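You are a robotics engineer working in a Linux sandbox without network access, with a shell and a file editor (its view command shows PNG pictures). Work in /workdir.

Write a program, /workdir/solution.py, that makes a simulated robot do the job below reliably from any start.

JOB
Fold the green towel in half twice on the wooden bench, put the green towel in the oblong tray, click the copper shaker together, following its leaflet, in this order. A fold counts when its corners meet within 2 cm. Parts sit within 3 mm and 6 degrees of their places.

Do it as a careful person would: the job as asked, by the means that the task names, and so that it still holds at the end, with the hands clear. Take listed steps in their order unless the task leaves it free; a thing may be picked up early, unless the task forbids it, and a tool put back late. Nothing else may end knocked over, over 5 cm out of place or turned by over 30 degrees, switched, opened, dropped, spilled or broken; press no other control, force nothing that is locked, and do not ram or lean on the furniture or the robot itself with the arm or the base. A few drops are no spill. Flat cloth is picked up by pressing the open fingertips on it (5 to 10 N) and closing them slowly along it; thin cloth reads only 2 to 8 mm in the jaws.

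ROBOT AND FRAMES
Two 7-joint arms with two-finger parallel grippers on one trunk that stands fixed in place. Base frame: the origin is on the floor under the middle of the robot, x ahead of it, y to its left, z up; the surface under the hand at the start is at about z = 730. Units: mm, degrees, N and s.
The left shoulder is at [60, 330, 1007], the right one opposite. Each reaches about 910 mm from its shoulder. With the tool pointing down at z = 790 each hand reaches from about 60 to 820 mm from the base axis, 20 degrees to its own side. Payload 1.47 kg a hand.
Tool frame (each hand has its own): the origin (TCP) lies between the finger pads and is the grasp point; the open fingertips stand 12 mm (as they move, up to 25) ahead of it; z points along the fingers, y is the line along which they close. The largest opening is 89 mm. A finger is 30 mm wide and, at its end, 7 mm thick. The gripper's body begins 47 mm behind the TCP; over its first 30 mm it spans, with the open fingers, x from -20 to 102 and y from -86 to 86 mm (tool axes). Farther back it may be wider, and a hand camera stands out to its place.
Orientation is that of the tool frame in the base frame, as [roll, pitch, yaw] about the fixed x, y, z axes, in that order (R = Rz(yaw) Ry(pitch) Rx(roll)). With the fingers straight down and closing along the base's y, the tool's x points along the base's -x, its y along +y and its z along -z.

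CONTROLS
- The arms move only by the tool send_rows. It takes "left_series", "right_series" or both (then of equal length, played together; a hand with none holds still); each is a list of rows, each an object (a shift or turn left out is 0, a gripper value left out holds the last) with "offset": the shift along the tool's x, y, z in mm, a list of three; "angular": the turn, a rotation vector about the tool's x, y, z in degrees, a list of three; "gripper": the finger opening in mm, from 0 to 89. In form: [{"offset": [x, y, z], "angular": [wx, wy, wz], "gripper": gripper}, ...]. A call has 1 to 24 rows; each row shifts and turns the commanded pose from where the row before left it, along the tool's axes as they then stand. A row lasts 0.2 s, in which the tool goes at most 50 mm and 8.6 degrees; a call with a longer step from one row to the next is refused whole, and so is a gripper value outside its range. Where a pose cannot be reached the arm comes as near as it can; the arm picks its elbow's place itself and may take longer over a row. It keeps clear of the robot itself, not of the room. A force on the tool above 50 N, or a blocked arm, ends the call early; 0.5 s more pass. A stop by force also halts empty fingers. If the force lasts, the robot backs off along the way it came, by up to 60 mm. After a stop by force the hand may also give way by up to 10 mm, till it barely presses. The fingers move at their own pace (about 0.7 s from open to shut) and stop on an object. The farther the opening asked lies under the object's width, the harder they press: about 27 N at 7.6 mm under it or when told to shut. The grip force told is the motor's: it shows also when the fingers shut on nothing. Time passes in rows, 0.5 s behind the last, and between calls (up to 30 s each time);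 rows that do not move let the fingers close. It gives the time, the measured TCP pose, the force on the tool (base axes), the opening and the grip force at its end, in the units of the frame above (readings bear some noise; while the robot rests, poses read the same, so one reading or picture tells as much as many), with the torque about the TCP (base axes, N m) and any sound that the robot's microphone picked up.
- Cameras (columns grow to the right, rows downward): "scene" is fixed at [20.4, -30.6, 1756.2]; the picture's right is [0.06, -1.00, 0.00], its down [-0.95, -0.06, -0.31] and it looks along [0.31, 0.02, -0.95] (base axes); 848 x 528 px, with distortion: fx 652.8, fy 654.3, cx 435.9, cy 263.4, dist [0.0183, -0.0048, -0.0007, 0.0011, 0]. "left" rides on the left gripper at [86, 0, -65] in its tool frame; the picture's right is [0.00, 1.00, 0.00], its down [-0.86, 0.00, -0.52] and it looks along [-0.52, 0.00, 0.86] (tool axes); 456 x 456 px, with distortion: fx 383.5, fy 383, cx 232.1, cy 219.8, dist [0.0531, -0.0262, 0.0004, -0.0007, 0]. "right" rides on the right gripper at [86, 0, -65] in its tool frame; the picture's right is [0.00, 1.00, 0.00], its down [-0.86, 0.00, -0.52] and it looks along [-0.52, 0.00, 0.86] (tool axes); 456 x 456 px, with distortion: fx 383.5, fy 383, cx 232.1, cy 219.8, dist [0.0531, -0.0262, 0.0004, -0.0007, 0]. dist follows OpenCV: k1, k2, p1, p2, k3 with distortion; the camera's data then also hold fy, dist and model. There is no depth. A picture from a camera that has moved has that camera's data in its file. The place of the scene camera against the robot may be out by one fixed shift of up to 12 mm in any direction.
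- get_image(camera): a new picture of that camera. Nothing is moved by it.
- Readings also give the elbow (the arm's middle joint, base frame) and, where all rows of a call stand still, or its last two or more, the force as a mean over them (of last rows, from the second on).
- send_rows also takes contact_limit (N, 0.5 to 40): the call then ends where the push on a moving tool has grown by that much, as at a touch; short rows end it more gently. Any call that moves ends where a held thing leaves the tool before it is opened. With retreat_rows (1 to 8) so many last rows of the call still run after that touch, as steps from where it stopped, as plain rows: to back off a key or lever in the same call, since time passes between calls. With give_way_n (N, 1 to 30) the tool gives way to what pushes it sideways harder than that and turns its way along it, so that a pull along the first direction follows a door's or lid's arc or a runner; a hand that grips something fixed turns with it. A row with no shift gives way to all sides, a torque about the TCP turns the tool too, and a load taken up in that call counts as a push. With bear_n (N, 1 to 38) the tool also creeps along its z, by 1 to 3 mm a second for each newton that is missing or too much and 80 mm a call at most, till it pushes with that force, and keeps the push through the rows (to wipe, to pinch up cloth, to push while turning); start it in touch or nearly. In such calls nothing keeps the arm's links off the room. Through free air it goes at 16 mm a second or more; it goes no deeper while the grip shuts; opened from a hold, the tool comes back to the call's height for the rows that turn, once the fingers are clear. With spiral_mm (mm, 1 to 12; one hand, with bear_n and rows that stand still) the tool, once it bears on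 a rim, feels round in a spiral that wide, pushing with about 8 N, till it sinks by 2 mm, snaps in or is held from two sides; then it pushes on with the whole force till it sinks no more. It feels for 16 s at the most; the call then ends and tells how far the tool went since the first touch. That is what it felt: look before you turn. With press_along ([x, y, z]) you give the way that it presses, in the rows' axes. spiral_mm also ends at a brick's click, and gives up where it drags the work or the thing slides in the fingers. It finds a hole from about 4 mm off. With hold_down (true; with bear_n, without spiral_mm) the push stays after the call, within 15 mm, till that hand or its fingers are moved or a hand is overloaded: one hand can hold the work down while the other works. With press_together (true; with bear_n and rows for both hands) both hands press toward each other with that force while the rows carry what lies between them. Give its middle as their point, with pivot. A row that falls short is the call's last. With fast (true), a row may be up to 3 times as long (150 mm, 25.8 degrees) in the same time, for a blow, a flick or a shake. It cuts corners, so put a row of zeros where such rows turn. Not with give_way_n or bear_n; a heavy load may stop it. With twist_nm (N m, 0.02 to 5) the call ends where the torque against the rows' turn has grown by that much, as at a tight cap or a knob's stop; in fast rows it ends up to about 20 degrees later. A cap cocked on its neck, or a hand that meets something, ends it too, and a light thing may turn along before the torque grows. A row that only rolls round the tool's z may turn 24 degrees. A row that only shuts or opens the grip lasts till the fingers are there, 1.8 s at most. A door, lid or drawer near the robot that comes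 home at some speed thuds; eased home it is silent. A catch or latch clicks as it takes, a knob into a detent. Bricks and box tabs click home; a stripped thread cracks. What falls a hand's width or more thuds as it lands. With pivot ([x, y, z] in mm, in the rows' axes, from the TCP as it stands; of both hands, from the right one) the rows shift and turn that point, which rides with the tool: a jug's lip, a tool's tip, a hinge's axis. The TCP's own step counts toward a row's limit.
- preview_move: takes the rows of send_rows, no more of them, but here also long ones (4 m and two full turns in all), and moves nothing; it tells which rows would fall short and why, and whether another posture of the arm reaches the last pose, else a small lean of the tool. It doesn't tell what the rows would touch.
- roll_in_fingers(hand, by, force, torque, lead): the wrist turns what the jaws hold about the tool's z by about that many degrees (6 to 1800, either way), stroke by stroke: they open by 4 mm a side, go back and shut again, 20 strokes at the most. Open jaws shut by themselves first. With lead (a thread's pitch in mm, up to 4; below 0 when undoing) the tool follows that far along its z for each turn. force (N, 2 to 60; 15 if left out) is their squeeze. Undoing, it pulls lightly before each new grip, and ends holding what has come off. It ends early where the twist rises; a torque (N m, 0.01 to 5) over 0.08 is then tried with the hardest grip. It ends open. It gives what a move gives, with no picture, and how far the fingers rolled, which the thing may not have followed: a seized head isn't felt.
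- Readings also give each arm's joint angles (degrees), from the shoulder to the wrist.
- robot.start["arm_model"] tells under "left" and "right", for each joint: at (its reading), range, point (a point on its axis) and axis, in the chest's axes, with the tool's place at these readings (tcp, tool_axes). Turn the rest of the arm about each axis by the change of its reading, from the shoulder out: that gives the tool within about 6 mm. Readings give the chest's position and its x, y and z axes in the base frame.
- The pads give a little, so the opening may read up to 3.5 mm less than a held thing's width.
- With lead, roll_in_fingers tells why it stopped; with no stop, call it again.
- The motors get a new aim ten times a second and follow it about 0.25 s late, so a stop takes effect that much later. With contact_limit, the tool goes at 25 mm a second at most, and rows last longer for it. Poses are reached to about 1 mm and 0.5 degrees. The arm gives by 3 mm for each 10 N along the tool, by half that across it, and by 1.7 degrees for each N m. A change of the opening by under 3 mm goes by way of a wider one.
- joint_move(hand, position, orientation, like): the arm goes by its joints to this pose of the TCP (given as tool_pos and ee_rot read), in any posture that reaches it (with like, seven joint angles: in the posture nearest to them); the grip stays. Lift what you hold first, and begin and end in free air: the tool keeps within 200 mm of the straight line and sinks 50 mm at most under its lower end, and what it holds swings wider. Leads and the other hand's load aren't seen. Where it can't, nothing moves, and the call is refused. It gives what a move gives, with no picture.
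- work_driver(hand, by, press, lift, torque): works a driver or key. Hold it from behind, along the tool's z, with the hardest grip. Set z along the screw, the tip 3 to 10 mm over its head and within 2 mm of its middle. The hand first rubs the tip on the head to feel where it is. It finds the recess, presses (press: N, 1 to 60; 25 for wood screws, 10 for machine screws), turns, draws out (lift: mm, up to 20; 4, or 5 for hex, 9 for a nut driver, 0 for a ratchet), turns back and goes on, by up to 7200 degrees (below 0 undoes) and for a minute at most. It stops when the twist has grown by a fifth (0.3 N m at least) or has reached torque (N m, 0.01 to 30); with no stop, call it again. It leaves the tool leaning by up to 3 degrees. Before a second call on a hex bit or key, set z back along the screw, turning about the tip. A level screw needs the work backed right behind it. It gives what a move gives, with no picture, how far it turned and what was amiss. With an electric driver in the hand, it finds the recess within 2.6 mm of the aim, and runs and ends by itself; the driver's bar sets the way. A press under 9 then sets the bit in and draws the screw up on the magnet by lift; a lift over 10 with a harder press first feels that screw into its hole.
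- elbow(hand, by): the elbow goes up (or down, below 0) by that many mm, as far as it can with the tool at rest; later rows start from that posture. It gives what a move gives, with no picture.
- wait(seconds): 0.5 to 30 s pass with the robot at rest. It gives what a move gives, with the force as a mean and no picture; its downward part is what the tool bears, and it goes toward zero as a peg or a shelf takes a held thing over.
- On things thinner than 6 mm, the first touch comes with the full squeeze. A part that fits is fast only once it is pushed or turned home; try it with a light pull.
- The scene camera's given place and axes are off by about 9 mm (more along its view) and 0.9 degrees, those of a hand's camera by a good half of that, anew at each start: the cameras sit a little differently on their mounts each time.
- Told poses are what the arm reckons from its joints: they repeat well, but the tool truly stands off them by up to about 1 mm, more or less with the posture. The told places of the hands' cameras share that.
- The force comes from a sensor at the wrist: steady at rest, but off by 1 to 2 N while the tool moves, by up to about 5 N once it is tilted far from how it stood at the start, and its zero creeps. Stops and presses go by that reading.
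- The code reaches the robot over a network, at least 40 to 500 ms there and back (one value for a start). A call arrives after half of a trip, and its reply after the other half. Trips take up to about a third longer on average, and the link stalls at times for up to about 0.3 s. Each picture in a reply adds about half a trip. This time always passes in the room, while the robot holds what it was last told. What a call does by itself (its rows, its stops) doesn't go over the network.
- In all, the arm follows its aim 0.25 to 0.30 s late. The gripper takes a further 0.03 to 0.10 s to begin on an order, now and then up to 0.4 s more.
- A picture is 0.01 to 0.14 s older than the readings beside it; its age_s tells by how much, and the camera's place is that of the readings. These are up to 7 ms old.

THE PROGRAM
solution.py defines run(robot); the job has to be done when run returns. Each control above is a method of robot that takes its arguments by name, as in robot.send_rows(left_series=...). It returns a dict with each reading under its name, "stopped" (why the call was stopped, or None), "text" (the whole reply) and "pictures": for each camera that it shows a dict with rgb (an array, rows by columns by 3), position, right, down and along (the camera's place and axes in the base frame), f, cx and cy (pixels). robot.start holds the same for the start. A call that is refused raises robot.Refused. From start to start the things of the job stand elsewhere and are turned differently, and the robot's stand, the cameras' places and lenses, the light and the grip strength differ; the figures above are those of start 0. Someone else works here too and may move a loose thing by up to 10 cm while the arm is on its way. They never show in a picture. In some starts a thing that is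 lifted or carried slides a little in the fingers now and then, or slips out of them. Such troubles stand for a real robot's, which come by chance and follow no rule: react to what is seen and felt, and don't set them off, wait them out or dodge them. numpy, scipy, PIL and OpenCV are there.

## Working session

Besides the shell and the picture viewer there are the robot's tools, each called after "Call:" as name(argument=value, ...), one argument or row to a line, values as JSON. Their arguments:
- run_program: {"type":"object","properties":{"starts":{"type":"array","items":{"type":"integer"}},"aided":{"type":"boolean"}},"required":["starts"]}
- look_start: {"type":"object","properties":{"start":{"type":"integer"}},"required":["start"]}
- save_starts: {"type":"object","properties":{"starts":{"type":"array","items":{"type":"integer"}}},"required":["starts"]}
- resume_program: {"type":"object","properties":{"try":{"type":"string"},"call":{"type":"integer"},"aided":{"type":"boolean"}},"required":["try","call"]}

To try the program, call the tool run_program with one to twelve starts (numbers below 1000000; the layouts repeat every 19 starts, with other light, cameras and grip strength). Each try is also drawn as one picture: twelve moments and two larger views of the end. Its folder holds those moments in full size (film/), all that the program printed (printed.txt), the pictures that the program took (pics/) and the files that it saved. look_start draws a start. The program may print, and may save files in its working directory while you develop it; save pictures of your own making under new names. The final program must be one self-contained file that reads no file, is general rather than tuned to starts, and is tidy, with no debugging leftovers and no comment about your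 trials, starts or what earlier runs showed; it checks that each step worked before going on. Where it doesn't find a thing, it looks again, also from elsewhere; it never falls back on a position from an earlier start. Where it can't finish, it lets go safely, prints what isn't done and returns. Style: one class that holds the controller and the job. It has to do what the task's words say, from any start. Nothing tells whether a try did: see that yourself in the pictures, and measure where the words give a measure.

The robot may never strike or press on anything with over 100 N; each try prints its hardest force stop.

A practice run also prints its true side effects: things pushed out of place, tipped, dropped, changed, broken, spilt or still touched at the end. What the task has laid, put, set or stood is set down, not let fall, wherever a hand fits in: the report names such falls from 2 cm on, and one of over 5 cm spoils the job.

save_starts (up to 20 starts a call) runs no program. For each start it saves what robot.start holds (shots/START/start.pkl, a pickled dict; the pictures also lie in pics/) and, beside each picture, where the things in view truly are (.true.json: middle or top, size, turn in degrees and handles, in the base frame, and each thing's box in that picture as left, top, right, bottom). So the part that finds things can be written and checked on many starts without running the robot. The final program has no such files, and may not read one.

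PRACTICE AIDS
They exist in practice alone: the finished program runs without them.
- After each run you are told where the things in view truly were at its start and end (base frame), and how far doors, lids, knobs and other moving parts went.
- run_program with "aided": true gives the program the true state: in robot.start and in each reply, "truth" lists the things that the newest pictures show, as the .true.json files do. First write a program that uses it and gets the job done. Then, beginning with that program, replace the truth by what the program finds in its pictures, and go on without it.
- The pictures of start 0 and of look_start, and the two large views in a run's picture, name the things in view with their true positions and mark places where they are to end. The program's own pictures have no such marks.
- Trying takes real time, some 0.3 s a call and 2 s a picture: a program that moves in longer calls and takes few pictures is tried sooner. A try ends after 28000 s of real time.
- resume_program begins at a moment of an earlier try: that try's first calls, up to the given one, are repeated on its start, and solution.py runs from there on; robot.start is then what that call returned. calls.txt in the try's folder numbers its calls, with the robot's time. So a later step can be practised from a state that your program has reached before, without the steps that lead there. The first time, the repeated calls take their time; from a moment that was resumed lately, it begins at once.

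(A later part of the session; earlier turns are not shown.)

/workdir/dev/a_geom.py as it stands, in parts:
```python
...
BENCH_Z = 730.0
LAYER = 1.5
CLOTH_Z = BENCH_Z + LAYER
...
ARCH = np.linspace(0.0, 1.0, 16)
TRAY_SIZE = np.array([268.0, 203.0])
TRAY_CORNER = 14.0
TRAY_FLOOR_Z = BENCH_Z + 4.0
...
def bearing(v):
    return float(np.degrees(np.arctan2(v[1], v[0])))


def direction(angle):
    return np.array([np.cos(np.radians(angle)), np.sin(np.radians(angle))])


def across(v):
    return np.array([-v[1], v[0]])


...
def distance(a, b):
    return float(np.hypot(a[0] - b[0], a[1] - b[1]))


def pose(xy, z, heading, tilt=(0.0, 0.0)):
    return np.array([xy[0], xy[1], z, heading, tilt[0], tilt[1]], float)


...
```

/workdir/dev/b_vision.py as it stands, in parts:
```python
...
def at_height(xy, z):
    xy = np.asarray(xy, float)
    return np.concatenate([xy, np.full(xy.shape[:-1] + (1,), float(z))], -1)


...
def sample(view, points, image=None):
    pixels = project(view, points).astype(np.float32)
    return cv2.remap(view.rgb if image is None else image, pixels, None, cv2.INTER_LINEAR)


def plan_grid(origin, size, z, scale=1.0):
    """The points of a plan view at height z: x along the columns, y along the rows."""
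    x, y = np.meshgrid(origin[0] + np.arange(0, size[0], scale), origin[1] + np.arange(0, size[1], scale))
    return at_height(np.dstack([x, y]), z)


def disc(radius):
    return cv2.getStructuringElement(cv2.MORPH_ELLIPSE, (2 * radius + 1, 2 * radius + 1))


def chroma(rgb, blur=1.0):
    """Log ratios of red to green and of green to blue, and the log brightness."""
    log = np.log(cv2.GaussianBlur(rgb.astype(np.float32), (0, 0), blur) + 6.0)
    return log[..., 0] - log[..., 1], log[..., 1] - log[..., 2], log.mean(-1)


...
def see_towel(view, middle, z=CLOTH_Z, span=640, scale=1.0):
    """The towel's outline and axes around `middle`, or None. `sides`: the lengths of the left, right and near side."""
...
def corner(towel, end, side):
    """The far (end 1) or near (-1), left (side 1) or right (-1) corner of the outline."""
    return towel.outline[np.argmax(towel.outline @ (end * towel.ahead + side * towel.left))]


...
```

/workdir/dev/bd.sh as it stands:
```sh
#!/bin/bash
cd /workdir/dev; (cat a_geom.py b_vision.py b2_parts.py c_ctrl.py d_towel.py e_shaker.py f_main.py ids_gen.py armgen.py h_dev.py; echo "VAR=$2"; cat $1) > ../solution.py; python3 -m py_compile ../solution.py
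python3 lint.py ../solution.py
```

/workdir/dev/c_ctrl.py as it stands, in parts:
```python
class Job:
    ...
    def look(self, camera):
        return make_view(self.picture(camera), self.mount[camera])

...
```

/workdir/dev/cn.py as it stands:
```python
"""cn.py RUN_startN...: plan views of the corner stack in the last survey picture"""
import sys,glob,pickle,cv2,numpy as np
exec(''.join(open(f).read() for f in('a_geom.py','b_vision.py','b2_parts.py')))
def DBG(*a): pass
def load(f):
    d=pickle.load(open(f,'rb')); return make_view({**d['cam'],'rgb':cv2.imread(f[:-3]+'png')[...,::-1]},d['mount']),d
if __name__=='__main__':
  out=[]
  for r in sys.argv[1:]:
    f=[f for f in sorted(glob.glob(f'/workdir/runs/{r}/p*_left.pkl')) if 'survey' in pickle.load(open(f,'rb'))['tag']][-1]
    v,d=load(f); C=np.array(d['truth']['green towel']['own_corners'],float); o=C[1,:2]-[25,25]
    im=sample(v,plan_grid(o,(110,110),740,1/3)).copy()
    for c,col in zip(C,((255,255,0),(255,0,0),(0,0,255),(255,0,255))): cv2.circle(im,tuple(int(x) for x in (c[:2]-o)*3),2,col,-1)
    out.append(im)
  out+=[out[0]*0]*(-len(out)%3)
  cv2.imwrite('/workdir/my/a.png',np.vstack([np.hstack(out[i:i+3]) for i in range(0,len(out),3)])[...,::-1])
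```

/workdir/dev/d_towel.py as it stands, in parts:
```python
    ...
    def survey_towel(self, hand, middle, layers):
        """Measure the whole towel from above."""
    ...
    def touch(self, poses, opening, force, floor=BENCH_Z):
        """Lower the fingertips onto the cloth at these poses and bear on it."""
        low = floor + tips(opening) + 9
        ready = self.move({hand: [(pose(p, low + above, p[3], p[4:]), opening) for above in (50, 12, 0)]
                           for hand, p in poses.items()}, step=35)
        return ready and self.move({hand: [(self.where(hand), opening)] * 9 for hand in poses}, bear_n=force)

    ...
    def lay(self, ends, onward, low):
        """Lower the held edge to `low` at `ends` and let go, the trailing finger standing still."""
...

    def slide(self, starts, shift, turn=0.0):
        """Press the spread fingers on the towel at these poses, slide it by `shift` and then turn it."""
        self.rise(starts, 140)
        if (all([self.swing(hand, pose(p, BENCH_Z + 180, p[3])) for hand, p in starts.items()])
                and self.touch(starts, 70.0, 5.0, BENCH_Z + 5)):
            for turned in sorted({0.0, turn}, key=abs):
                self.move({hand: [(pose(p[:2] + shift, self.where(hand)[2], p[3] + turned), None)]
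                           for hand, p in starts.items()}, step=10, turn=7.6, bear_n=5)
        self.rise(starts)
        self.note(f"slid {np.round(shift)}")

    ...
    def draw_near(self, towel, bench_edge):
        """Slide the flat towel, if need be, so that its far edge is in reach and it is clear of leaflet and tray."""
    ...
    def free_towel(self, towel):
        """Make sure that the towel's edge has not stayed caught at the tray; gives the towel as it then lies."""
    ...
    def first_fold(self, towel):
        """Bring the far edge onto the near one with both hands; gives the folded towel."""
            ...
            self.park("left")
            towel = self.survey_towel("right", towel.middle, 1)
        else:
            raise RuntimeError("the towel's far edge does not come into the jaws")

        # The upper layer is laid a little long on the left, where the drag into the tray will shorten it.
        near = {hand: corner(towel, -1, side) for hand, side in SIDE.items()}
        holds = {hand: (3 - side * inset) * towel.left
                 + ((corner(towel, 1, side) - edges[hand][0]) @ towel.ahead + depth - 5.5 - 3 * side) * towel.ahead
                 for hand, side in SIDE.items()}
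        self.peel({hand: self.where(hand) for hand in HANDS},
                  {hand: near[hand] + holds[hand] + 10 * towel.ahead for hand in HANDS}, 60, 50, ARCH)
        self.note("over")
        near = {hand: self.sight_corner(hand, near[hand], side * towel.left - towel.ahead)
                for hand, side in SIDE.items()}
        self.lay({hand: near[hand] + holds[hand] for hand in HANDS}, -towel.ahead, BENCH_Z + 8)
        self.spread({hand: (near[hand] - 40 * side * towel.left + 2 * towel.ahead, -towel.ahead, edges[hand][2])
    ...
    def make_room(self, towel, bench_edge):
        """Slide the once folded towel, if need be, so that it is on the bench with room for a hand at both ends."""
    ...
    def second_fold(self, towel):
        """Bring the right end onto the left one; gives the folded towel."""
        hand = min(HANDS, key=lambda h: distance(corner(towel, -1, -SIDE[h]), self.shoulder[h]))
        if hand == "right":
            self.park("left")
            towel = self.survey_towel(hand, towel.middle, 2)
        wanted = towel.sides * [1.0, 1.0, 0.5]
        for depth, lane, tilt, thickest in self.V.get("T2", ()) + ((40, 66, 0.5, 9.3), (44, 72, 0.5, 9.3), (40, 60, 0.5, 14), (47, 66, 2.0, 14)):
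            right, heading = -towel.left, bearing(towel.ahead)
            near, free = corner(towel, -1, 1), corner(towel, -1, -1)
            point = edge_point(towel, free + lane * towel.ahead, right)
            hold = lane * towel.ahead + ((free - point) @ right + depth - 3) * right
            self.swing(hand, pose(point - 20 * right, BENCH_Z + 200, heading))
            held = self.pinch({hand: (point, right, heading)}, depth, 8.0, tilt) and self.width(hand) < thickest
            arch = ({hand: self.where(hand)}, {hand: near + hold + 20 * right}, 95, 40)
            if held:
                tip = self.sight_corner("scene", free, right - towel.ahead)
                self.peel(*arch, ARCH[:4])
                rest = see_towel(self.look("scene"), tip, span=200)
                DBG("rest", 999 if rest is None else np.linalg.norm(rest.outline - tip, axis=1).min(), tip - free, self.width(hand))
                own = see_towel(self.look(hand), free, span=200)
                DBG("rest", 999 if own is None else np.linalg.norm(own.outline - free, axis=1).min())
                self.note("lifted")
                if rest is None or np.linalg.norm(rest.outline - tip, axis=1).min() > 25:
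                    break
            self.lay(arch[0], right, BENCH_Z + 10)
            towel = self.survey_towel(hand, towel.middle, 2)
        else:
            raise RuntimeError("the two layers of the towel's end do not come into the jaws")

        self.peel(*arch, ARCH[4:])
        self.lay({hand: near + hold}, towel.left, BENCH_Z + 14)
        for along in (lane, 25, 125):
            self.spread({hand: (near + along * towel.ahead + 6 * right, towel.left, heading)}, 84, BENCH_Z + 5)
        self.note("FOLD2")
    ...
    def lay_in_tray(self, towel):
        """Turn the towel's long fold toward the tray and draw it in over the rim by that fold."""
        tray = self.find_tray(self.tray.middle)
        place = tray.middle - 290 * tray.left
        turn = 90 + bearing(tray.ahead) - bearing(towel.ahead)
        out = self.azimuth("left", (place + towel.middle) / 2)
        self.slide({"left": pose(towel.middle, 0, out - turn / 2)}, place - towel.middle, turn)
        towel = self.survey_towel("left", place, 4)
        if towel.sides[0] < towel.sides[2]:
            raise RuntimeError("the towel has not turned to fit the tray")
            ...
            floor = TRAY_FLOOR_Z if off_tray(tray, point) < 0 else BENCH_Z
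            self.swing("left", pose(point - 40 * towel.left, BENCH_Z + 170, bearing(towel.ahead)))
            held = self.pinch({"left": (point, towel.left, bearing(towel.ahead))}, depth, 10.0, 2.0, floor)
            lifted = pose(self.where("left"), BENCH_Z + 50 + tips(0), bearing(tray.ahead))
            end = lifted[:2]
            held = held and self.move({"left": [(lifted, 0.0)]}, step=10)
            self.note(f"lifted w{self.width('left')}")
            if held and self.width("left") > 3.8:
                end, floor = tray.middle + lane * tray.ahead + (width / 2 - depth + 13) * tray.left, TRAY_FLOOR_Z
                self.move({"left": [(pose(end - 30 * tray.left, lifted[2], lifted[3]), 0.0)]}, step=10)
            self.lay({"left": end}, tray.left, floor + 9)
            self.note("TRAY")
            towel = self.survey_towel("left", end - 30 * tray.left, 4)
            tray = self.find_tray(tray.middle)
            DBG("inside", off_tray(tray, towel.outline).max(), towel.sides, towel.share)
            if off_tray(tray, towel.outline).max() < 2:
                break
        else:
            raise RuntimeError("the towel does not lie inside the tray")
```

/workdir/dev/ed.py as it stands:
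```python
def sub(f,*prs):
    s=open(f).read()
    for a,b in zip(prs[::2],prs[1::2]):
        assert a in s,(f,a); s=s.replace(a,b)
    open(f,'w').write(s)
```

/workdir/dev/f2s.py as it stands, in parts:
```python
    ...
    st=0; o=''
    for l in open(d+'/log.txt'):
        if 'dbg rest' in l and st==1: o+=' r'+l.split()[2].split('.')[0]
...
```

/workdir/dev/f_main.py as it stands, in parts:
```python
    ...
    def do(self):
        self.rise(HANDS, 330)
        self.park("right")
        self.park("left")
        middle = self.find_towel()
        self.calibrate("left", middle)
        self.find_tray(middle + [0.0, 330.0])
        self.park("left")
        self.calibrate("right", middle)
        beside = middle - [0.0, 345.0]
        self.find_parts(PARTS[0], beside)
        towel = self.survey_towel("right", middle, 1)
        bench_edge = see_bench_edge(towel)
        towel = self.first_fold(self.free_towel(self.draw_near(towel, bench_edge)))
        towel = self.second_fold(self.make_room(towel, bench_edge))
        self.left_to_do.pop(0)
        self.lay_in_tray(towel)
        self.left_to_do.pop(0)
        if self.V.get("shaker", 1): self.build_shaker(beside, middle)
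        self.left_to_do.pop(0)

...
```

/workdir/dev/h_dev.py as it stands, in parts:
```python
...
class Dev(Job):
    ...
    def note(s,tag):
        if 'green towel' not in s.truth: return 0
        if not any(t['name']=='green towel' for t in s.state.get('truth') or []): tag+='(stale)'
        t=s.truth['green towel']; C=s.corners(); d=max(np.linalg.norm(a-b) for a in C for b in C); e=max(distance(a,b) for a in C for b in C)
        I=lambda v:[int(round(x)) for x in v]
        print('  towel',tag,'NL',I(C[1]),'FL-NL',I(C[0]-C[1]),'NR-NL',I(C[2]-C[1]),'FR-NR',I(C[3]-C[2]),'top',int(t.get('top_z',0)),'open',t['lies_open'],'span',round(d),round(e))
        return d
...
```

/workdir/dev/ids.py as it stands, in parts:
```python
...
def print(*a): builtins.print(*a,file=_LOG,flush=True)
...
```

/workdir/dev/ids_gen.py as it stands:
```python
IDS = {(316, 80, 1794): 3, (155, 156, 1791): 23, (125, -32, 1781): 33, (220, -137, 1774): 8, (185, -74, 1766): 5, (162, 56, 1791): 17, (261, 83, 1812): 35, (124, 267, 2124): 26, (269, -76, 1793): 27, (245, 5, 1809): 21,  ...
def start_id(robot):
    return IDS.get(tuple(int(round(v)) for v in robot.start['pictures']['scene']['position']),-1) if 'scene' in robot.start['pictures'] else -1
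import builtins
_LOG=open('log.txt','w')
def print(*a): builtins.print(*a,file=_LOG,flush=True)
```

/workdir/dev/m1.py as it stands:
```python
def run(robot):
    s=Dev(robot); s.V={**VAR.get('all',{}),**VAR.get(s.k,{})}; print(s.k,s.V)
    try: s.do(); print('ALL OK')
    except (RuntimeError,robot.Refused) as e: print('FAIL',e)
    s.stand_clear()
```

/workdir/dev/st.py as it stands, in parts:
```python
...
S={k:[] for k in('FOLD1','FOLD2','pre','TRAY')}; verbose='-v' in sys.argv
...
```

```bash
cd /workdir/dev
cat > b3_corner.py <<'E'


def weave(view, origin, first, second, size, z):
    """A plan of the towel's pattern, free of shading, that runs from `origin` along two directions."""
    steps = plan_grid((0, 0), size, 0.0)
    points = origin + steps[..., :1] * first + steps[..., 1:2] * second
    return chroma(sample(view, at_height(points, z)), 1.3)[0]


def see_top_corner(towel, flat, z):
    """Where the corner that lay near and right on the `flat` towel now lies, at the near right of the folded one.

    It is found by the pattern round it. As that repeats, the good match closest to the outline's corner is taken.
    """
    pattern = weave(flat.view, corner(flat, -1, -1) + 4 * (flat.left + flat.ahead), flat.left, flat.ahead,
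                    (88, 44), CLOTH_Z)
    tip, matches = corner(towel, -1, -1), []
    for turn in range(-18, 19, 2):
        ahead = direction(bearing(towel.ahead) + turn)
        origin = tip - 12 * (ahead + across(ahead))
        scores = cv2.matchTemplate(weave(towel.view, origin, ahead, across(ahead), (140, 112), z), pattern,
                                   cv2.TM_CCOEFF_NORMED)
        matches += [(scores[v, u], origin + (u - 4) * ahead + (v - 4) * across(ahead))
                    for v, u in np.argwhere(scores == cv2.dilate(scores, disc(8)))]
    DBG("match", *[f"{s:.2f}{(p - tip).round().astype(int).tolist()}" for s, p in sorted(matches, key=lambda m: -m[0]) if s >= max(m[0] for m in matches if distance(m[1], p) < 20)][:3])
    return max(matches, key=lambda match: match[0] - distance(match[1], tip) / 250)[1]
E
cat > t10.py <<'E'
from cn import *
import cn
L=[]
def DBG(*a): L.append(a)
exec(open('b3_corner.py').read())
def pk(r,cam): return [(f,pickle.load(open(f,'rb'))) for f in sorted(glob.glob(f'{r}/p*_{cam}.pkl'))]
for r in [d for a in sys.argv[1:] for d in sorted(glob.glob(f'/workdir/runs/{a}*'))]:
    if ' TRAY' not in open(r+'/log.txt').read(): continue
    v,d=load([f for f,d in pk(r,'right') if 'survey' in d['tag'] and d['truth']['green towel']['lies_open']>0.9][-1]); flat=see_towel(v,d['truth']['green towel']['centre'][:2])
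    v,d=load([f for f,d in pk(r,'left') if 'survey' in d['tag']][-1]); T=d['truth']['green towel']; C=np.array(T['own_corners']); t=see_towel(v,T['centre'][:2],740)
    p=see_top_corner(t,flat,741); tip=corner(t,-1,-1); I=lambda a:str(np.round(a).astype(int).tolist()).replace(' ','')
    print(r[14:].replace('start',''),'span',int(max(np.linalg.norm(a-b) for a in C for b in C)),'err',I(p-C[2,:2]),'tip-NL',I(tip-C[1,:2]),'top-tip',I(p-tip),*[x.replace(' ','') for x in L[-1][1:]])
E
python3 t10.py 028 029 031 032 035
```

```text
028_1 span 22 err [0,-2] tip-NL [-9,0] top-tip [6,-3] 0.96[6,-3] 0.94[11,38] 0.62[45,44]
028_13 span 16 err [1,1] tip-NL [7,2] top-tip [-4,10] 0.98[-4,10] 0.97[-1,50] 0.93[37,11]
028_15 span 21 err [0,-1] tip-NL [1,4] top-tip [2,1] 0.98[3,-1] 0.98[1,41] 0.70[38,48]
028_18 span 46 err [-2,-5] tip-NL [-2,0] top-tip [3,10] 0.98[3,10] 0.97[0,52] 0.64[37,22]
028_3 span 16 err [2,1] tip-NL [9,2] top-tip [-9,13] 0.98[-9,13] 0.95[-10,51] 0.94[32,13]
028_6 span 14 err [2,0] tip-NL [-5,9] top-tip [6,1] 0.99[6,1] 0.98[7,41] 0.56[42,47]
029_1 span 16 err [-1,-1] tip-NL [-3,-14] top-tip [7,-2] 0.98[7,-2] 0.96[7,38] 0.53[42,47]
029_11 span 33 err [-4,-1] tip-NL [-5,-18] top-tip [-2,30] 0.98[-2,30] 0.87[37,37] 0.61[0,4]
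029_12 span 9 err [0,-2] tip-NL [-8,0] top-tip [5,3] 0.98[5,3] 0.96[10,43] 0.58[45,45]
029_17 span 101 err [-92,-23] tip-NL [1,-39] top-tip [6,-7] 0.59[6,-7] 0.58[-4,31] 0.49[32,41]
029_18 span 14 err [-1,-1] tip-NL [-10,-9] top-tip [6,-1] 0.98[6,-1] 0.96[5,40] 0.56[40,49]
029_8 span 32 err [0,-4] tip-NL [-13,-20] top-tip [6,28] 0.97[6,28] 0.69[42,38] 0.53[14,57]
029_9 span 31 err [0,-3] tip-NL [-7,-5] top-tip [2,28] 0.98[2,28] 0.88[41,24] 0.50[15,54]
031_1 span 8 err [-2,2] tip-NL [-1,-1] top-tip [4,1] 0.98[4,1] 0.97[8,42] 0.62[44,46]
031_14 span 14 err [0,-1] tip-NL [-8,-2] top-tip [6,9] 0.97[6,9] 0.76[6,48] 0.58[41,24]
031_16 span 7 err [1,0] tip-NL [1,-6] top-tip [0,3] 0.99[0,3] 0.96[0,45] 0.82[39,47]
031_17 span 40 err [4,-43] tip-NL [-1,-2] top-tip [6,-1] 0.79[2,40] 0.72[6,-1] 0.49[35,47]
031_7 span 16 err [1,0] tip-NL [-2,-2] top-tip [13,0] 0.98[14,-2] 0.94[13,40] 0.28[44,46]
032_1 span 25 err [2,-2] tip-NL [-14,8] top-tip [6,12] 0.98[6,12] 0.96[7,52] 0.52[42,25]
032_11 span 18 err [-3,1] tip-NL [-15,6] top-tip [7,10] 0.93[14,50] 0.91[7,10] 0.71[41,12]
032_17 span 7 err [0,-2] tip-NL [-5,-2] top-tip [5,2] 0.99[5,2] 0.98[8,42] 0.58[43,47]
032_18 span 6 err [0,-1] tip-NL [-7,-1] top-tip [6,2] 0.98[6,2] 0.93[6,42] 0.56[40,49]
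032_2 span 19 err [2,0] tip-NL [-15,-8] top-tip [0,7] 0.98[0,7] 0.89[3,48] 0.82[37,6]
032_4 span 17 err [-4,-1] tip-NL [-8,7] top-tip [3,7] 0.99[3,7] 0.96[9,46] 0.59[42,13]
032_6 span 18 err [2,-3] tip-NL [-11,8] top-tip [6,5] 0.98[4,7] 0.96[11,47] 0.56[46,44]
032_8 span 12 err [1,-3] tip-NL [-2,-2] top-tip [4,8] 0.98[3,10] 0.97[3,49] 0.67[38,19]
032_9 span 11 err [0,-3] tip-NL [-9,3] top-tip [7,3] 0.98[7,3] 0.95[11,43] 0.54[44,45]
035_0 span 14 err [0,0] tip-NL [-9,3] top-tip [4,6] 0.97[4,6] 0.77[11,45] 0.64[41,11]
035_12 span 11 err [0,-3] tip-NL [-1,0] top-tip [5,4] 0.98[5,4] 0.93[8,46] 0.57[44,45]
035_13 span 27 err [1,-1] tip-NL [-2,-3] top-tip [6,27] 0.92[6,27] 0.58[39,35] 0.52[13,57]
035_16 span 15 err [2,-1] tip-NL [2,-6] top-tip [8,2] 0.99[8,2] 0.96[5,44] 0.45[42,22]
035_3 span 9 err [3,-2] tip-NL [-1,-4] top-tip [6,3] 0.98[6,3] 0.94[7,45] 0.54[42,18]
035_5 span 15 err [0,-1] tip-NL [-12,7] top-tip [4,0] 0.99[5,-2] 0.91[6,39] 0.50[43,45]
035_7 span 15 err [1,-3] tip-NL [-13,5] top-tip [6,1] 0.97[6,1] 0.86[11,42] 0.56[41,11]
```

```bash
cd /workdir/dev
python3 - <<'E'
import sys,io,contextlib,itertools
sys.argv=['st','031','032','035']
with contextlib.redirect_stdout(io.StringIO()): exec(open('st.py').read())
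X=np.array(S['FOLD2'])[:,:9]; rng=np.random.default_rng(0); Z=rng.multivariate_normal(X.mean(0),np.cov(X.T)*1.2,20000).reshape(-1,3,3)
def P(dL,dR,dx,dy):
    C=np.concatenate([np.zeros((len(Z),1,3)),Z+[[dL,0,0],[dR+dx,dy,0],[dx,dy,0]]],1)
    sp=np.linalg.norm(C[:,:,None]-C[:,None],axis=-1).max((1,2)); return round((sp>20).mean(),3),round(sp.mean(),1)
print(P(0,0,0,0))
for dL in(0,3,6): print(dL,sorted((P(dL,dR,dx,dy),dR,dx,dy) for dR in(0,3) for dx in(-2,0,2,4) for dy in(-2,0,2,4))[:3])
print(np.array(S['FOLD1'])[:,[0,1,2,3,4,5,9]].astype(int).tolist())
E
grep -h 'dbg inside' ../runs/03[125]_*/log.txt | awk '{printf "%s ",$3}'
```

```text
(np.float64(0.092), np.float64(14.3))
0 [((np.float64(0.08), np.float64(13.9)), 3, 0, 2), ((np.float64(0.085), np.float64(14.2)), 0, 0, 2), ((np.float64(0.086), np.float64(14.2)), 3, 0, 4)]
3 [((np.float64(0.063), np.float64(13.3)), 3, 0, 2), ((np.float64(0.064), np.float64(13.2)), 3, 2, 2), ((np.float64(0.065), np.float64(13.4)), 0, 2, 2)]
6 [((np.float64(0.053), np.float64(12.8)), 3, 2, 2), ((np.float64(0.054), np.float64(13.1)), 0, 2, 2), ((np.float64(0.056), np.float64(12.9)), 3, 4, 2)]
[[-7, -2, 4, 0, 5, 6, 8], [20, -16, 13, 9, 6, 9, 28], [-10, 2, 11, -10, 7, 6, 15], [-7, -3, 5, -1, 7, 6, 9], [-5, 1, 6, -5, 6, 6, 9], [-8, 0, 7, -4, 6, 6, 10], [-4, 3, 7, -7, 8, 6, 12], [-9, 5, 4, -46, 43, 0, 62], [-10, 0, 5, -9, 6, 4, 11], [-10, -2, 5, -4, 3, 5, 11], [-6, 0, 6, -1, 6, 6, 8], [-5, 3, 6, -9, 11, 11, 17], [-12, 1, 7, -10, 7, 10, 15], [-13, -2, 7, -6, 3, 4, 14], [-6, 0, 6, -4, 8, 4, 9], [-8, 0, 6, -4, 6, 6, 10], [-11, -1, 9, -6, 4, 5, 14], [6, 6, 9, -7, 41, 22, 47], [-6, -2, 3, -1, 6, 6, 8], [-3, -1, 6, 1, 7, 5, 8], [-4, 2, 2, -4, 9, 6, 11], [-8, -2, 8, -6, 9, 6, 12], [-7, -2, 5, 1, 4, 2, 8], [-3, 4, 5, -7, 10, 6, 13]]
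-15.27 274.9 -15.65 -19.7 273.71 276.61 278.31 0.21 -17.5 -19.84 -19.69 -3.14 -6.0 -5.88 -4.95 -17.94 -18.73 -17.95 -15.74 -13.81 -15.68 -14.38 -9.23 -16.06 -17.22 -16.71 -17.27 -3.59 -5.24 -4.11 -19.15 -18.53 -13.21 -16.71 -16.65 -15.22 -10.47 -15.08 1.8 -22.0 -15.96 -16.63 -13.39 
```

```bash
cd /workdir/dev; cp d_towel.py d_towel_051.py; python3 - <<'E'
from ed import sub
sub('b3_corner.py','''    return max(matches, key=lambda match: match[0] - distance(match[1], tip) / 250)[1]
''','''    close = [(score, place) for score, place in matches if score > 0.85 and distance(place, tip) < 30]
    return max(close or matches, key=lambda match: match[0])[1]


def shortfall(towel, top):
    """The way from the upper layer's corner `top` out to the near and right edges of the layers under it."""
    close = towel.outline[np.linalg.norm(towel.outline - corner(towel, -1, -1), axis=1) < 25] - top
    return sum(way * (close @ way).min() for way in (towel.ahead, towel.left))
''','the good match closest to the outline\'s corner is taken','a good match close to the outline\'s corner goes first')
sub('t10.py',"'tip-NL',I(tip-C[1,:2]),'top-tip',I(p-tip),*[x.replace(' ','') for x in L[-1][1:]])","'short',I(-shortfall(t,p)),'true',I((C[2]-C.min(0))[:2]),end=' | ')")
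sub('d_towel.py','''    def slide(self, starts, shift, turn=0.0):
        """Press the spread fingers on the towel at these poses, slide it by `shift` and then turn it."""''','''    def slide(self, starts, shift, turn=0.0, opening=70.0, force=5.0, floor=BENCH_Z):
        """Press the open fingers on the towel at these poses, slide it by `shift` and then turn it."""''',
'self.touch(starts, 70.0, 5.0, BENCH_Z + 5)','self.touch(starts, opening, force, floor + 5)','step=10, turn=7.6, bear_n=5)','step=10, turn=7.6, bear_n=force)',
'depth - 5.5 - 3 * side','depth - 2.5 - 2 * side',
'''        for depth, lane, tilt, thickest in self.V.get("T2", ()) + ((40, 66, 0.5, 9.3), (44, 72, 0.5, 9.3), (40, 60, 0.5, 14), (47, 66, 2.0, 14)):''',
'''        spare = 5.0
        for depth, lane, tilt, thickest in self.V.get("T2", ()) + END_PINCHES:''',
'+ depth - 3) * right','+ depth - spare) * right',
'''                own = see_towel(self.look(hand), free, span=200)
                DBG("rest", 999 if own is None else np.linalg.norm(own.outline - free, axis=1).min())
''','',
'''            self.lay(arch[0], right, BENCH_Z + 10)
''','''            # The crease that this pinch leaves will shorten the upper half.
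            spare = 11.0
            self.lay(arch[0], right, BENCH_Z + 10)
''',
'"""Turn the towel\'s long fold toward the tray and draw it in over the rim by that fold."""','"""Turn the towel\'s long fold toward the tray and draw it in over the rim by that fold; gives the towel."""',
'depth + 13) * tray.left','depth + 16) * tray.left',
'''.max() < 2:
                break
        else:
            raise RuntimeError("the towel does not lie inside the tray")
''','''.max() < 2:
                return towel
        raise RuntimeError("the towel does not lie inside the tray")

    def even_up(self, towel, flat):
        """Stroke the upper layers back over the lowest one, if the rim has held that back, till the corners meet."""
        for allowed in (13.0, 15.0, 17.0, None):
            top = see_top_corner(towel, flat, TRAY_FLOOR_Z + 5 * LAYER)
            way = shortfall(towel, top)
            DBG("short", way)
            if np.linalg.norm(way) < (allowed or 21.0):
                return
            if allowed:
                self.slide({"left": pose(top + 28 * towel.ahead + 35 * towel.left, 0, bearing(towel.left))},
                           np.minimum(way + 4, 0.0), opening=10.0, force=4.0, floor=TRAY_FLOOR_Z)
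                self.note("EVEN")
                towel = self.survey_towel("left", towel.middle, 4)
        raise RuntimeError("the towel's corners no longer meet")
''')
sub('a_geom.py','''TRAY_SIZE =''','''# The pinches tried in turn on the end of the once folded towel: depth, lane, tilt, greatest thickness in the jaws.
END_PINCHES = ((40, 66, 0.5, 9.3), (44, 72, 0.5, 9.3), (40, 60, 0.5, 14), (47, 66, 2.0, 14))
TRAY_SIZE =''')
sub('f_main.py','''        towel = self.first_fold(self.free_towel(self.draw_near(towel, bench_edge)))
        towel = self.second_fold(self.make_room(towel, bench_edge))''','''        flat = self.free_towel(self.draw_near(towel, bench_edge))
        towel = self.second_fold(self.make_room(self.first_fold(flat), bench_edge))''','self.lay_in_tray(towel)','self.even_up(self.lay_in_tray(towel), flat)')
sub('bd.sh','b2_parts.py','b2_parts.py b3_corner.py')
E
python3 t10.py 031 032 035 | sed -E 's/ err \S+//g'; echo; ./bd.sh m1.py "{'all':dict(shaker=0)}"; grep -n 'a_geom\|solution' mock.py | cut -c1-150; timeout 500 python3 mock.py 13 035 2>&1 | tail -3 | cut -c1-200; tail -3 /tmp/mock/log.txt | cut -c1-120; grep -c short /tmp/mock/log.txt
```

```text
031_1 span 8 short [4,4] true [7,1] | 031_14 span 14 short [8,13] true [8,12] | 031_16 span 7 short [1,6] true [1,4] | 031_17 span 40 short [2,44] true [6,40] | 031_7 span 16 short [16,2] true [14,0] | 032_1 span 25 short [6,22] true [3,23] | 032_11 span 18 short [9,17] true [9,17] | 032_17 span 7 short [5,5] true [5,3] | 032_18 span 6 short [6,7] true [5,3] | 032_2 span 19 short [1,12] true [0,8] | 032_4 span 17 short [4,14] true [5,15] | 032_6 span 18 short [6,14] true [5,16] | 032_8 span 12 short [2,13] true [5,10] | 032_9 span 11 short [8,8] true [7,9] | 035_0 span 14 short [5,13] true [4,13] | 035_12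 span 11 short [6,8] true [6,8] | 035_13 span 27 short [7,30] true [6,25] | 035_16 span 15 short [9,5] true [14,2] | 035_3 span 9 short [6,6] true [6,3] | 035_5 span 15 short [6,7] true [5,8] | 035_7 span 15 short [7,6] true [5,9] | 
36:runpy.run_path('/workdir/solution.py')['run'](rb); print('mock calls',rb.n)
mock calls 145
FAIL the towel's corners no longer meet
#145 [park<stand_clear] joint_move t=0.0 l [300.0, 469.8, 1050.0] [0, 0, 0] F[0.0, 0.0, 0.0] w89.0 g0 J[40, -10, -1, 110
    !! 
4
```

```bash
cd /workdir/dev; ./bd.sh m1.py "{'all':dict(shaker=0),21:dict(T2=((40,66,0.5,0),)),24:dict(T2=((46,66,0.0,0),)),28:dict(T2=((42,66,0.0,0),))}"; grep -n "def start_id" -A6 ids_gen.py | cut -c1-160
```

```text
2:def start_id(robot):
3-    return IDS.get(tuple(int(round(v)) for v in robot.start['pictures']['scene']['position']),-1) if 'scene' in robot.start['pictures'] else -1
4-import builtins
5-_LOG=open('log.txt','w')
6-def print(*a): builtins.print(*a,file=_LOG,flush=True)
7-
```

Call:
run_program(
  starts=[19,20,21,22,23,24,25,26,27,28,29,30],
  aided=true,
)

```text
start 19: the program ran to its end; ended at 210 s after 107 calls; force stops 0; side effects: none; picture: runs/052_start19/film.png
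truly, at the start (base frame, mm): green towel middle [405.0, 29.0, 731.0], its own corners [[563.0, 244.0, 731.0], [262.0, 247.0, 731.0], [254.0, -176.0, 731.0], [554.0, -179.0, 732.0]], 100% lying open; wooden bench top [499.0, -251.0, 730.0], turned 90.0 degrees; tray top [375.0, 375.0, 734.0], turned -90.0 degrees; shaker boot middle [414.0, -257.0, 739.0], turned 8.0 degrees; shaker tin middle [443.0, -345.0, 774.0], turned -84.0 degrees; strainer middle [294.0, -267.0, 737.0], turned 77.0 degrees; shaker dome middle [514.0, -225.0, 751.0], turned 74.0 degrees; shaker cap middle [264.0, -369.0, 739.0], turned -141.0 degrees; blue box inner wall middle [378.0, -451.0, 731.0], turned to 0.0 degrees (shut 90.0, open 0.0); blue box wall top middle [378.0, -478.0, 731.0], turned to -0.0 degrees (shut 90.0, open 0.0); brandy middle [562.0, -430.0, 739.0], turned -90.0 degrees; blue box front wall middle [378.0, -505.0, 731.0], turned to -0.0 degrees (shut 90.0, open 0.0); blue box left front ear middle [494.0, -504.0, 731.0], turned to -0.0 degrees (shut 90.0, open 0.0); shaker leaflet middle [702.0, -170.0, 863.0], turned -90.0 degrees; curacao middle [562.0, -535.0, 739.0], turned -90.0 degrees; blue box right front ear middle [263.0, -504.0, 731.0], turned to -0.0 degrees (shut 90.0, open 0.0)
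truly, at the end (base frame, mm): green towel middle [373.0, 360.0, 743.0], its own corners [[284.0, 289.0, 736.0], [283.0, 296.0, 735.0], [283.0, 287.0, 742.0], [278.0, 288.0, 738.0]], 24% lying open; wooden bench top [499.0, -251.0, 730.0], turned 90.0 degrees; tray top [375.0, 375.0, 734.0], turned -90.0 degrees; shaker boot middle [414.0, -257.0, 739.0], turned 8.0 degrees; shaker tin middle [443.0, -345.0, 774.0], turned -84.0 degrees; strainer middle [294.0, -267.0, 737.0], turned 77.0 degrees; shaker dome middle [514.0, -225.0, 751.0], turned 74.0 degrees; shaker cap middle [264.0, -369.0, 739.0], turned -141.0 degrees; ring handle middle [355.0, 580.0, 760.0], turned 90.0 degrees; blue box right front ear middle [263.0, -504.0, 731.0], turned to -0.0 degrees (shut 90.0, open 0.0); blue box wall top middle [378.0, -478.0, 731.0], turned to -0.0 degrees (shut 90.0, open 0.0); blue box inner wall middle [378.0, -451.0, 731.0], turned to 0.0 degrees (shut 90.0, open 0.0); blue box front wall middle [378.0, -505.0, 731.0], turned to -0.0 degrees (shut 90.0, open 0.0); oblong tray middle [375.0, 375.0, 740.0], turned -90.0 degrees; green shot cup middle [440.0, 580.0, 758.0], turned 90.0 degrees; blue box right side middle [263.0, -616.0, 731.0], turned to 0.0 degrees (shut 90.0, open 0.0)
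truly, parts that move: blue box inner wall turns from 90 (shut) to 0 (open) degrees: 0 at the start, 0 to 0 on the way, 0 at the end; blue box wall top turns from 90 (shut) to 0 (open) degrees: -0 at the start, -0 to -0 on the way, -0 at the end; blue box front wall turns from 90 (shut) to 0 (open) degrees: -0 at the start, -0 to -0 on the way, -0 at the end; blue box left front ear turns from 90 (shut) to 0 (open) degrees: -0 at the start, -0 to -0 on the way, -0 at the end; blue box right front ear turns from 90 (shut) to 0 (open) degrees: -0 at the start, -0 to -0 on the way, -0 at the end; blue box right side turns from 90 (shut) to 0 (open) degrees: 0 at the start, 0 to 0 on the way, 0 at the end; blue box left side turns from 90 (shut) to 0 (open) degrees: 0 at the start, 0 to 0 on the way, 0 at the end

start 20: the program ran to its end; ended at 236 s after 118 calls; force stops 0; side effects: none; picture: runs/052_start20/film.png
truly, at the start (base frame, mm): green towel middle [537.0, 39.0, 731.0], its own corners [[690.0, 255.0, 731.0], [390.0, 253.0, 731.0], [390.0, -170.0, 731.0], [690.0, -166.0, 732.0]], 100% lying open; wooden bench top [649.0, -251.0, 730.0], turned 90.0 degrees; shaker boot middle [499.0, -354.0, 739.0], turned -81.0 degrees; shaker tin middle [654.0, -279.0, 774.0], turned 81.0 degrees; strainer middle [495.0, -266.0, 737.0], turned -4.0 degrees; shaker dome middle [405.0, -267.0, 751.0], turned -80.0 degrees; shaker cap middle [381.0, -362.0, 739.0], turned -176.0 degrees; blue box right front ear middle [413.0, -504.0, 731.0], turned to -0.0 degrees (shut 90.0, open 0.0); blue box inner wall middle [528.0, -451.0, 731.0], turned to 0.0 degrees (shut 90.0, open 0.0); blue box wall top middle [528.0, -478.0, 731.0], turned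 to -0.0 degrees (shut 90.0, open 0.0); blue box front wall middle [528.0, -505.0, 731.0], turned to -0.0 degrees (shut 90.0, open 0.0); blue box right side middle [413.0, -616.0, 731.0], turned to 0.0 degrees (shut 90.0, open 0.0); blue box left front ear middle [644.0, -504.0, 731.0], turned to -0.0 degrees (shut 90.0, open 0.0); blue box middle [528.0, -616.0, 731.0], turned -180.0 degrees; oblong tray middle [541.0, 354.0, 740.0], turned -89.0 degrees; brandy middle [712.0, -429.0, 739.0], turned -90.0 degrees
truly, at the end (base frame, mm): green towel middle [538.0, 338.0, 740.0], its own corners [[436.0, 262.0, 737.0], [443.0, 263.0, 735.0], [440.0, 268.0, 743.0], [433.0, 277.0, 738.0]], 27% lying open; wooden bench top [649.0, -251.0, 730.0], turned 90.0 degrees; tray top [541.0, 354.0, 734.0], turned -90.0 degrees; shaker boot middle [499.0, -354.0, 739.0], turned -81.0 degrees; shaker tin middle [654.0, -279.0, 774.0], turned 81.0 degrees; strainer middle [495.0, -266.0, 737.0], turned -4.0 degrees; shaker dome middle [405.0, -267.0, 751.0], turned -80.0 degrees; shaker cap middle [381.0, -362.0, 739.0], turned -176.0 degrees; blue box right front ear middle [413.0, -504.0, 731.0], turned to -0.0 degrees (shut 90.0, open 0.0); blue box right side middle [413.0, -616.0, 731.0], turned to 0.0 degrees (shut 90.0, open 0.0); ring handle middle [505.0, 580.0, 760.0], turned 90.0 degrees; blue box wall top middle [528.0, -478.0, 731.0], turned to -0.0 degrees (shut 90.0, open 0.0); blue box inner wall middle [528.0, -451.0, 731.0], turned to 0.0 degrees (shut 90.0, open 0.0); blue box front wall middle [528.0, -505.0, 731.0], turned to -0.0 degrees (shut 90.0, open 0.0); oblong tray middle [541.0, 354.0, 740.0], turned -90.0 degrees; cover ring middle [505.0, 655.0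, 736.0], turned 90.0 degrees
truly, parts that move: blue box right front ear turns from 90 (shut) to 0 (open) degrees: -0 at the start, -0 to -0 on the way, -0 at the end; blue box inner wall turns from 90 (shut) to 0 (open) degrees: 0 at the start, 0 to 0 on the way, 0 at the end; blue box wall top turns from 90 (shut) to 0 (open) degrees: -0 at the start, -0 to -0 on the way, -0 at the end; blue box front wall turns from 90 (shut) to 0 (open) degrees: -0 at the start, -0 to -0 on the way, -0 at the end; blue box right side turns from 90 (shut) to 0 (open) degrees: 0 at the start, 0 to 0 on the way, 0 at the end; blue box left front ear turns from 90 (shut) to 0 (open) degrees: -0 at the start, -0 to -0 on the way, -0 at the end; blue box right back ear turns from 90 (shut) to 0 (open) degrees: 0 at the start, 0 to 0 on the way, 0 at the end

start 21: the program ran to its end; ended at 258 s after 119 calls; force stops 0; side effects: none; picture: runs/052_start21/film.png
truly, at the start (base frame, mm): green towel middle [505.0, 29.0, 731.0], its own corners [[663.0, 244.0, 731.0], [362.0, 247.0, 731.0], [354.0, -176.0, 731.0], [654.0, -179.0, 732.0]], 100% lying open; wooden bench top [599.0, -251.0, 730.0], turned 90.0 degrees; tray top [499.0, 364.0, 734.0], turned -93.0 degrees; shaker boot middle [463.0, -249.0, 739.0], turned -140.0 degrees; shaker tin middle [456.0, -364.0, 774.0], turned 99.0 degrees; strainer middle [349.0, -268.0, 737.0], turned 23.0 degrees; shaker dome middle [591.0, -318.0, 751.0], turned -44.0 degrees; shaker cap middle [616.0, -224.0, 739.0], turned 118.0 degrees; blue box inner wall middle [478.0, -451.0, 731.0], turned to 0.0 degrees (shut 90.0, open 0.0); blue box wall top middle [478.0, -478.0, 731.0], turned to -0.0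 degrees (shut 90.0, open 0.0); brandy middle [662.0, -429.0, 739.0], turned -90.0 degrees; blue box front wall middle [478.0, -505.0, 731.0], turned to -0.0 degrees (shut 90.0, open 0.0); blue box left front ear middle [594.0, -504.0, 731.0], turned to -0.0 degrees (shut 90.0, open 0.0); blue box right front ear middle [363.0, -504.0, 731.0], turned to -0.0 degrees (shut 90.0, open 0.0); oblong tray middle [499.0, 364.0, 740.0], turned -93.0 degrees; curacao middle [662.0, -534.0, 739.0], turned -90.0 degrees
truly, at the end (base frame, mm): green towel middle [505.0, 362.0, 743.0], its own corners [[413.0, 295.0, 737.0], [417.0, 295.0, 735.0], [406.0, 296.0, 742.0], [397.0, 295.0, 737.0]], 24% lying open; wooden bench top [599.0, -251.0, 730.0], turned 90.0 degrees; tray top [499.0, 364.0, 734.0], turned -93.0 degrees; shaker boot middle [463.0, -249.0, 739.0], turned -140.0 degrees; shaker tin middle [456.0, -364.0, 774.0], turned 99.0 degrees; strainer middle [349.0, -268.0, 737.0], turned 23.0 degrees; shaker dome middle [591.0, -318.0, 751.0], turned -44.0 degrees; shaker cap middle [616.0, -224.0, 739.0], turned 118.0 degrees; blue box right front ear middle [363.0, -504.0, 731.0], turned to -0.0 degrees (shut 90.0, open 0.0); ring handle middle [455.0, 580.0, 760.0], turned 90.0 degrees; blue box right side middle [363.0, -616.0, 731.0], turned to 0.0 degrees (shut 90.0, open 0.0); blue box wall top middle [478.0, -478.0, 731.0], turned to -0.0 degrees (shut 90.0, open 0.0); blue box inner wall middle [478.0, -451.0, 731.0], turned to 0.0 degrees (shut 90.0, open 0.0); blue box front wall middle [478.0, -505.0, 731.0], turned to -0.0 degrees (shut 90.0, open 0.0); oblong tray middle [499.0, 364.0, 740.0], turned -93.0 degrees; blue box middle [478.0, -616.0, 731.0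], turned -180.0 degrees
truly, parts that move: blue box inner wall turns from 90 (shut) to 0 (open) degrees: 0 at the start, 0 to 0 on the way, 0 at the end; blue box wall top turns from 90 (shut) to 0 (open) degrees: -0 at the start, -0 to -0 on the way, -0 at the end; blue box front wall turns from 90 (shut) to 0 (open) degrees: -0 at the start, -0 to -0 on the way, -0 at the end; blue box left front ear turns from 90 (shut) to 0 (open) degrees: -0 at the start, -0 to -0 on the way, -0 at the end; blue box right front ear turns from 90 (shut) to 0 (open) degrees: -0 at the start, -0 to -0 on the way, -0 at the end; blue box right side turns from 90 (shut) to 0 (open) degrees: 0 at the start, 0 to 0 on the way, 0 at the end; blue box right back ear turns from 90 (shut) to 0 (open) degrees: 0 at the start, 0 to 0 on the way, 0 at the end; blue box back wall turns from 90 (shut) to 0 (open) degrees: -0 at the start, -0 to -0 on the way, -0 at the end

start 22: the program ran to its end; ended at 298 s after 123 calls; force stops 0; side effects: none; picture: runs/052_start22/film.png
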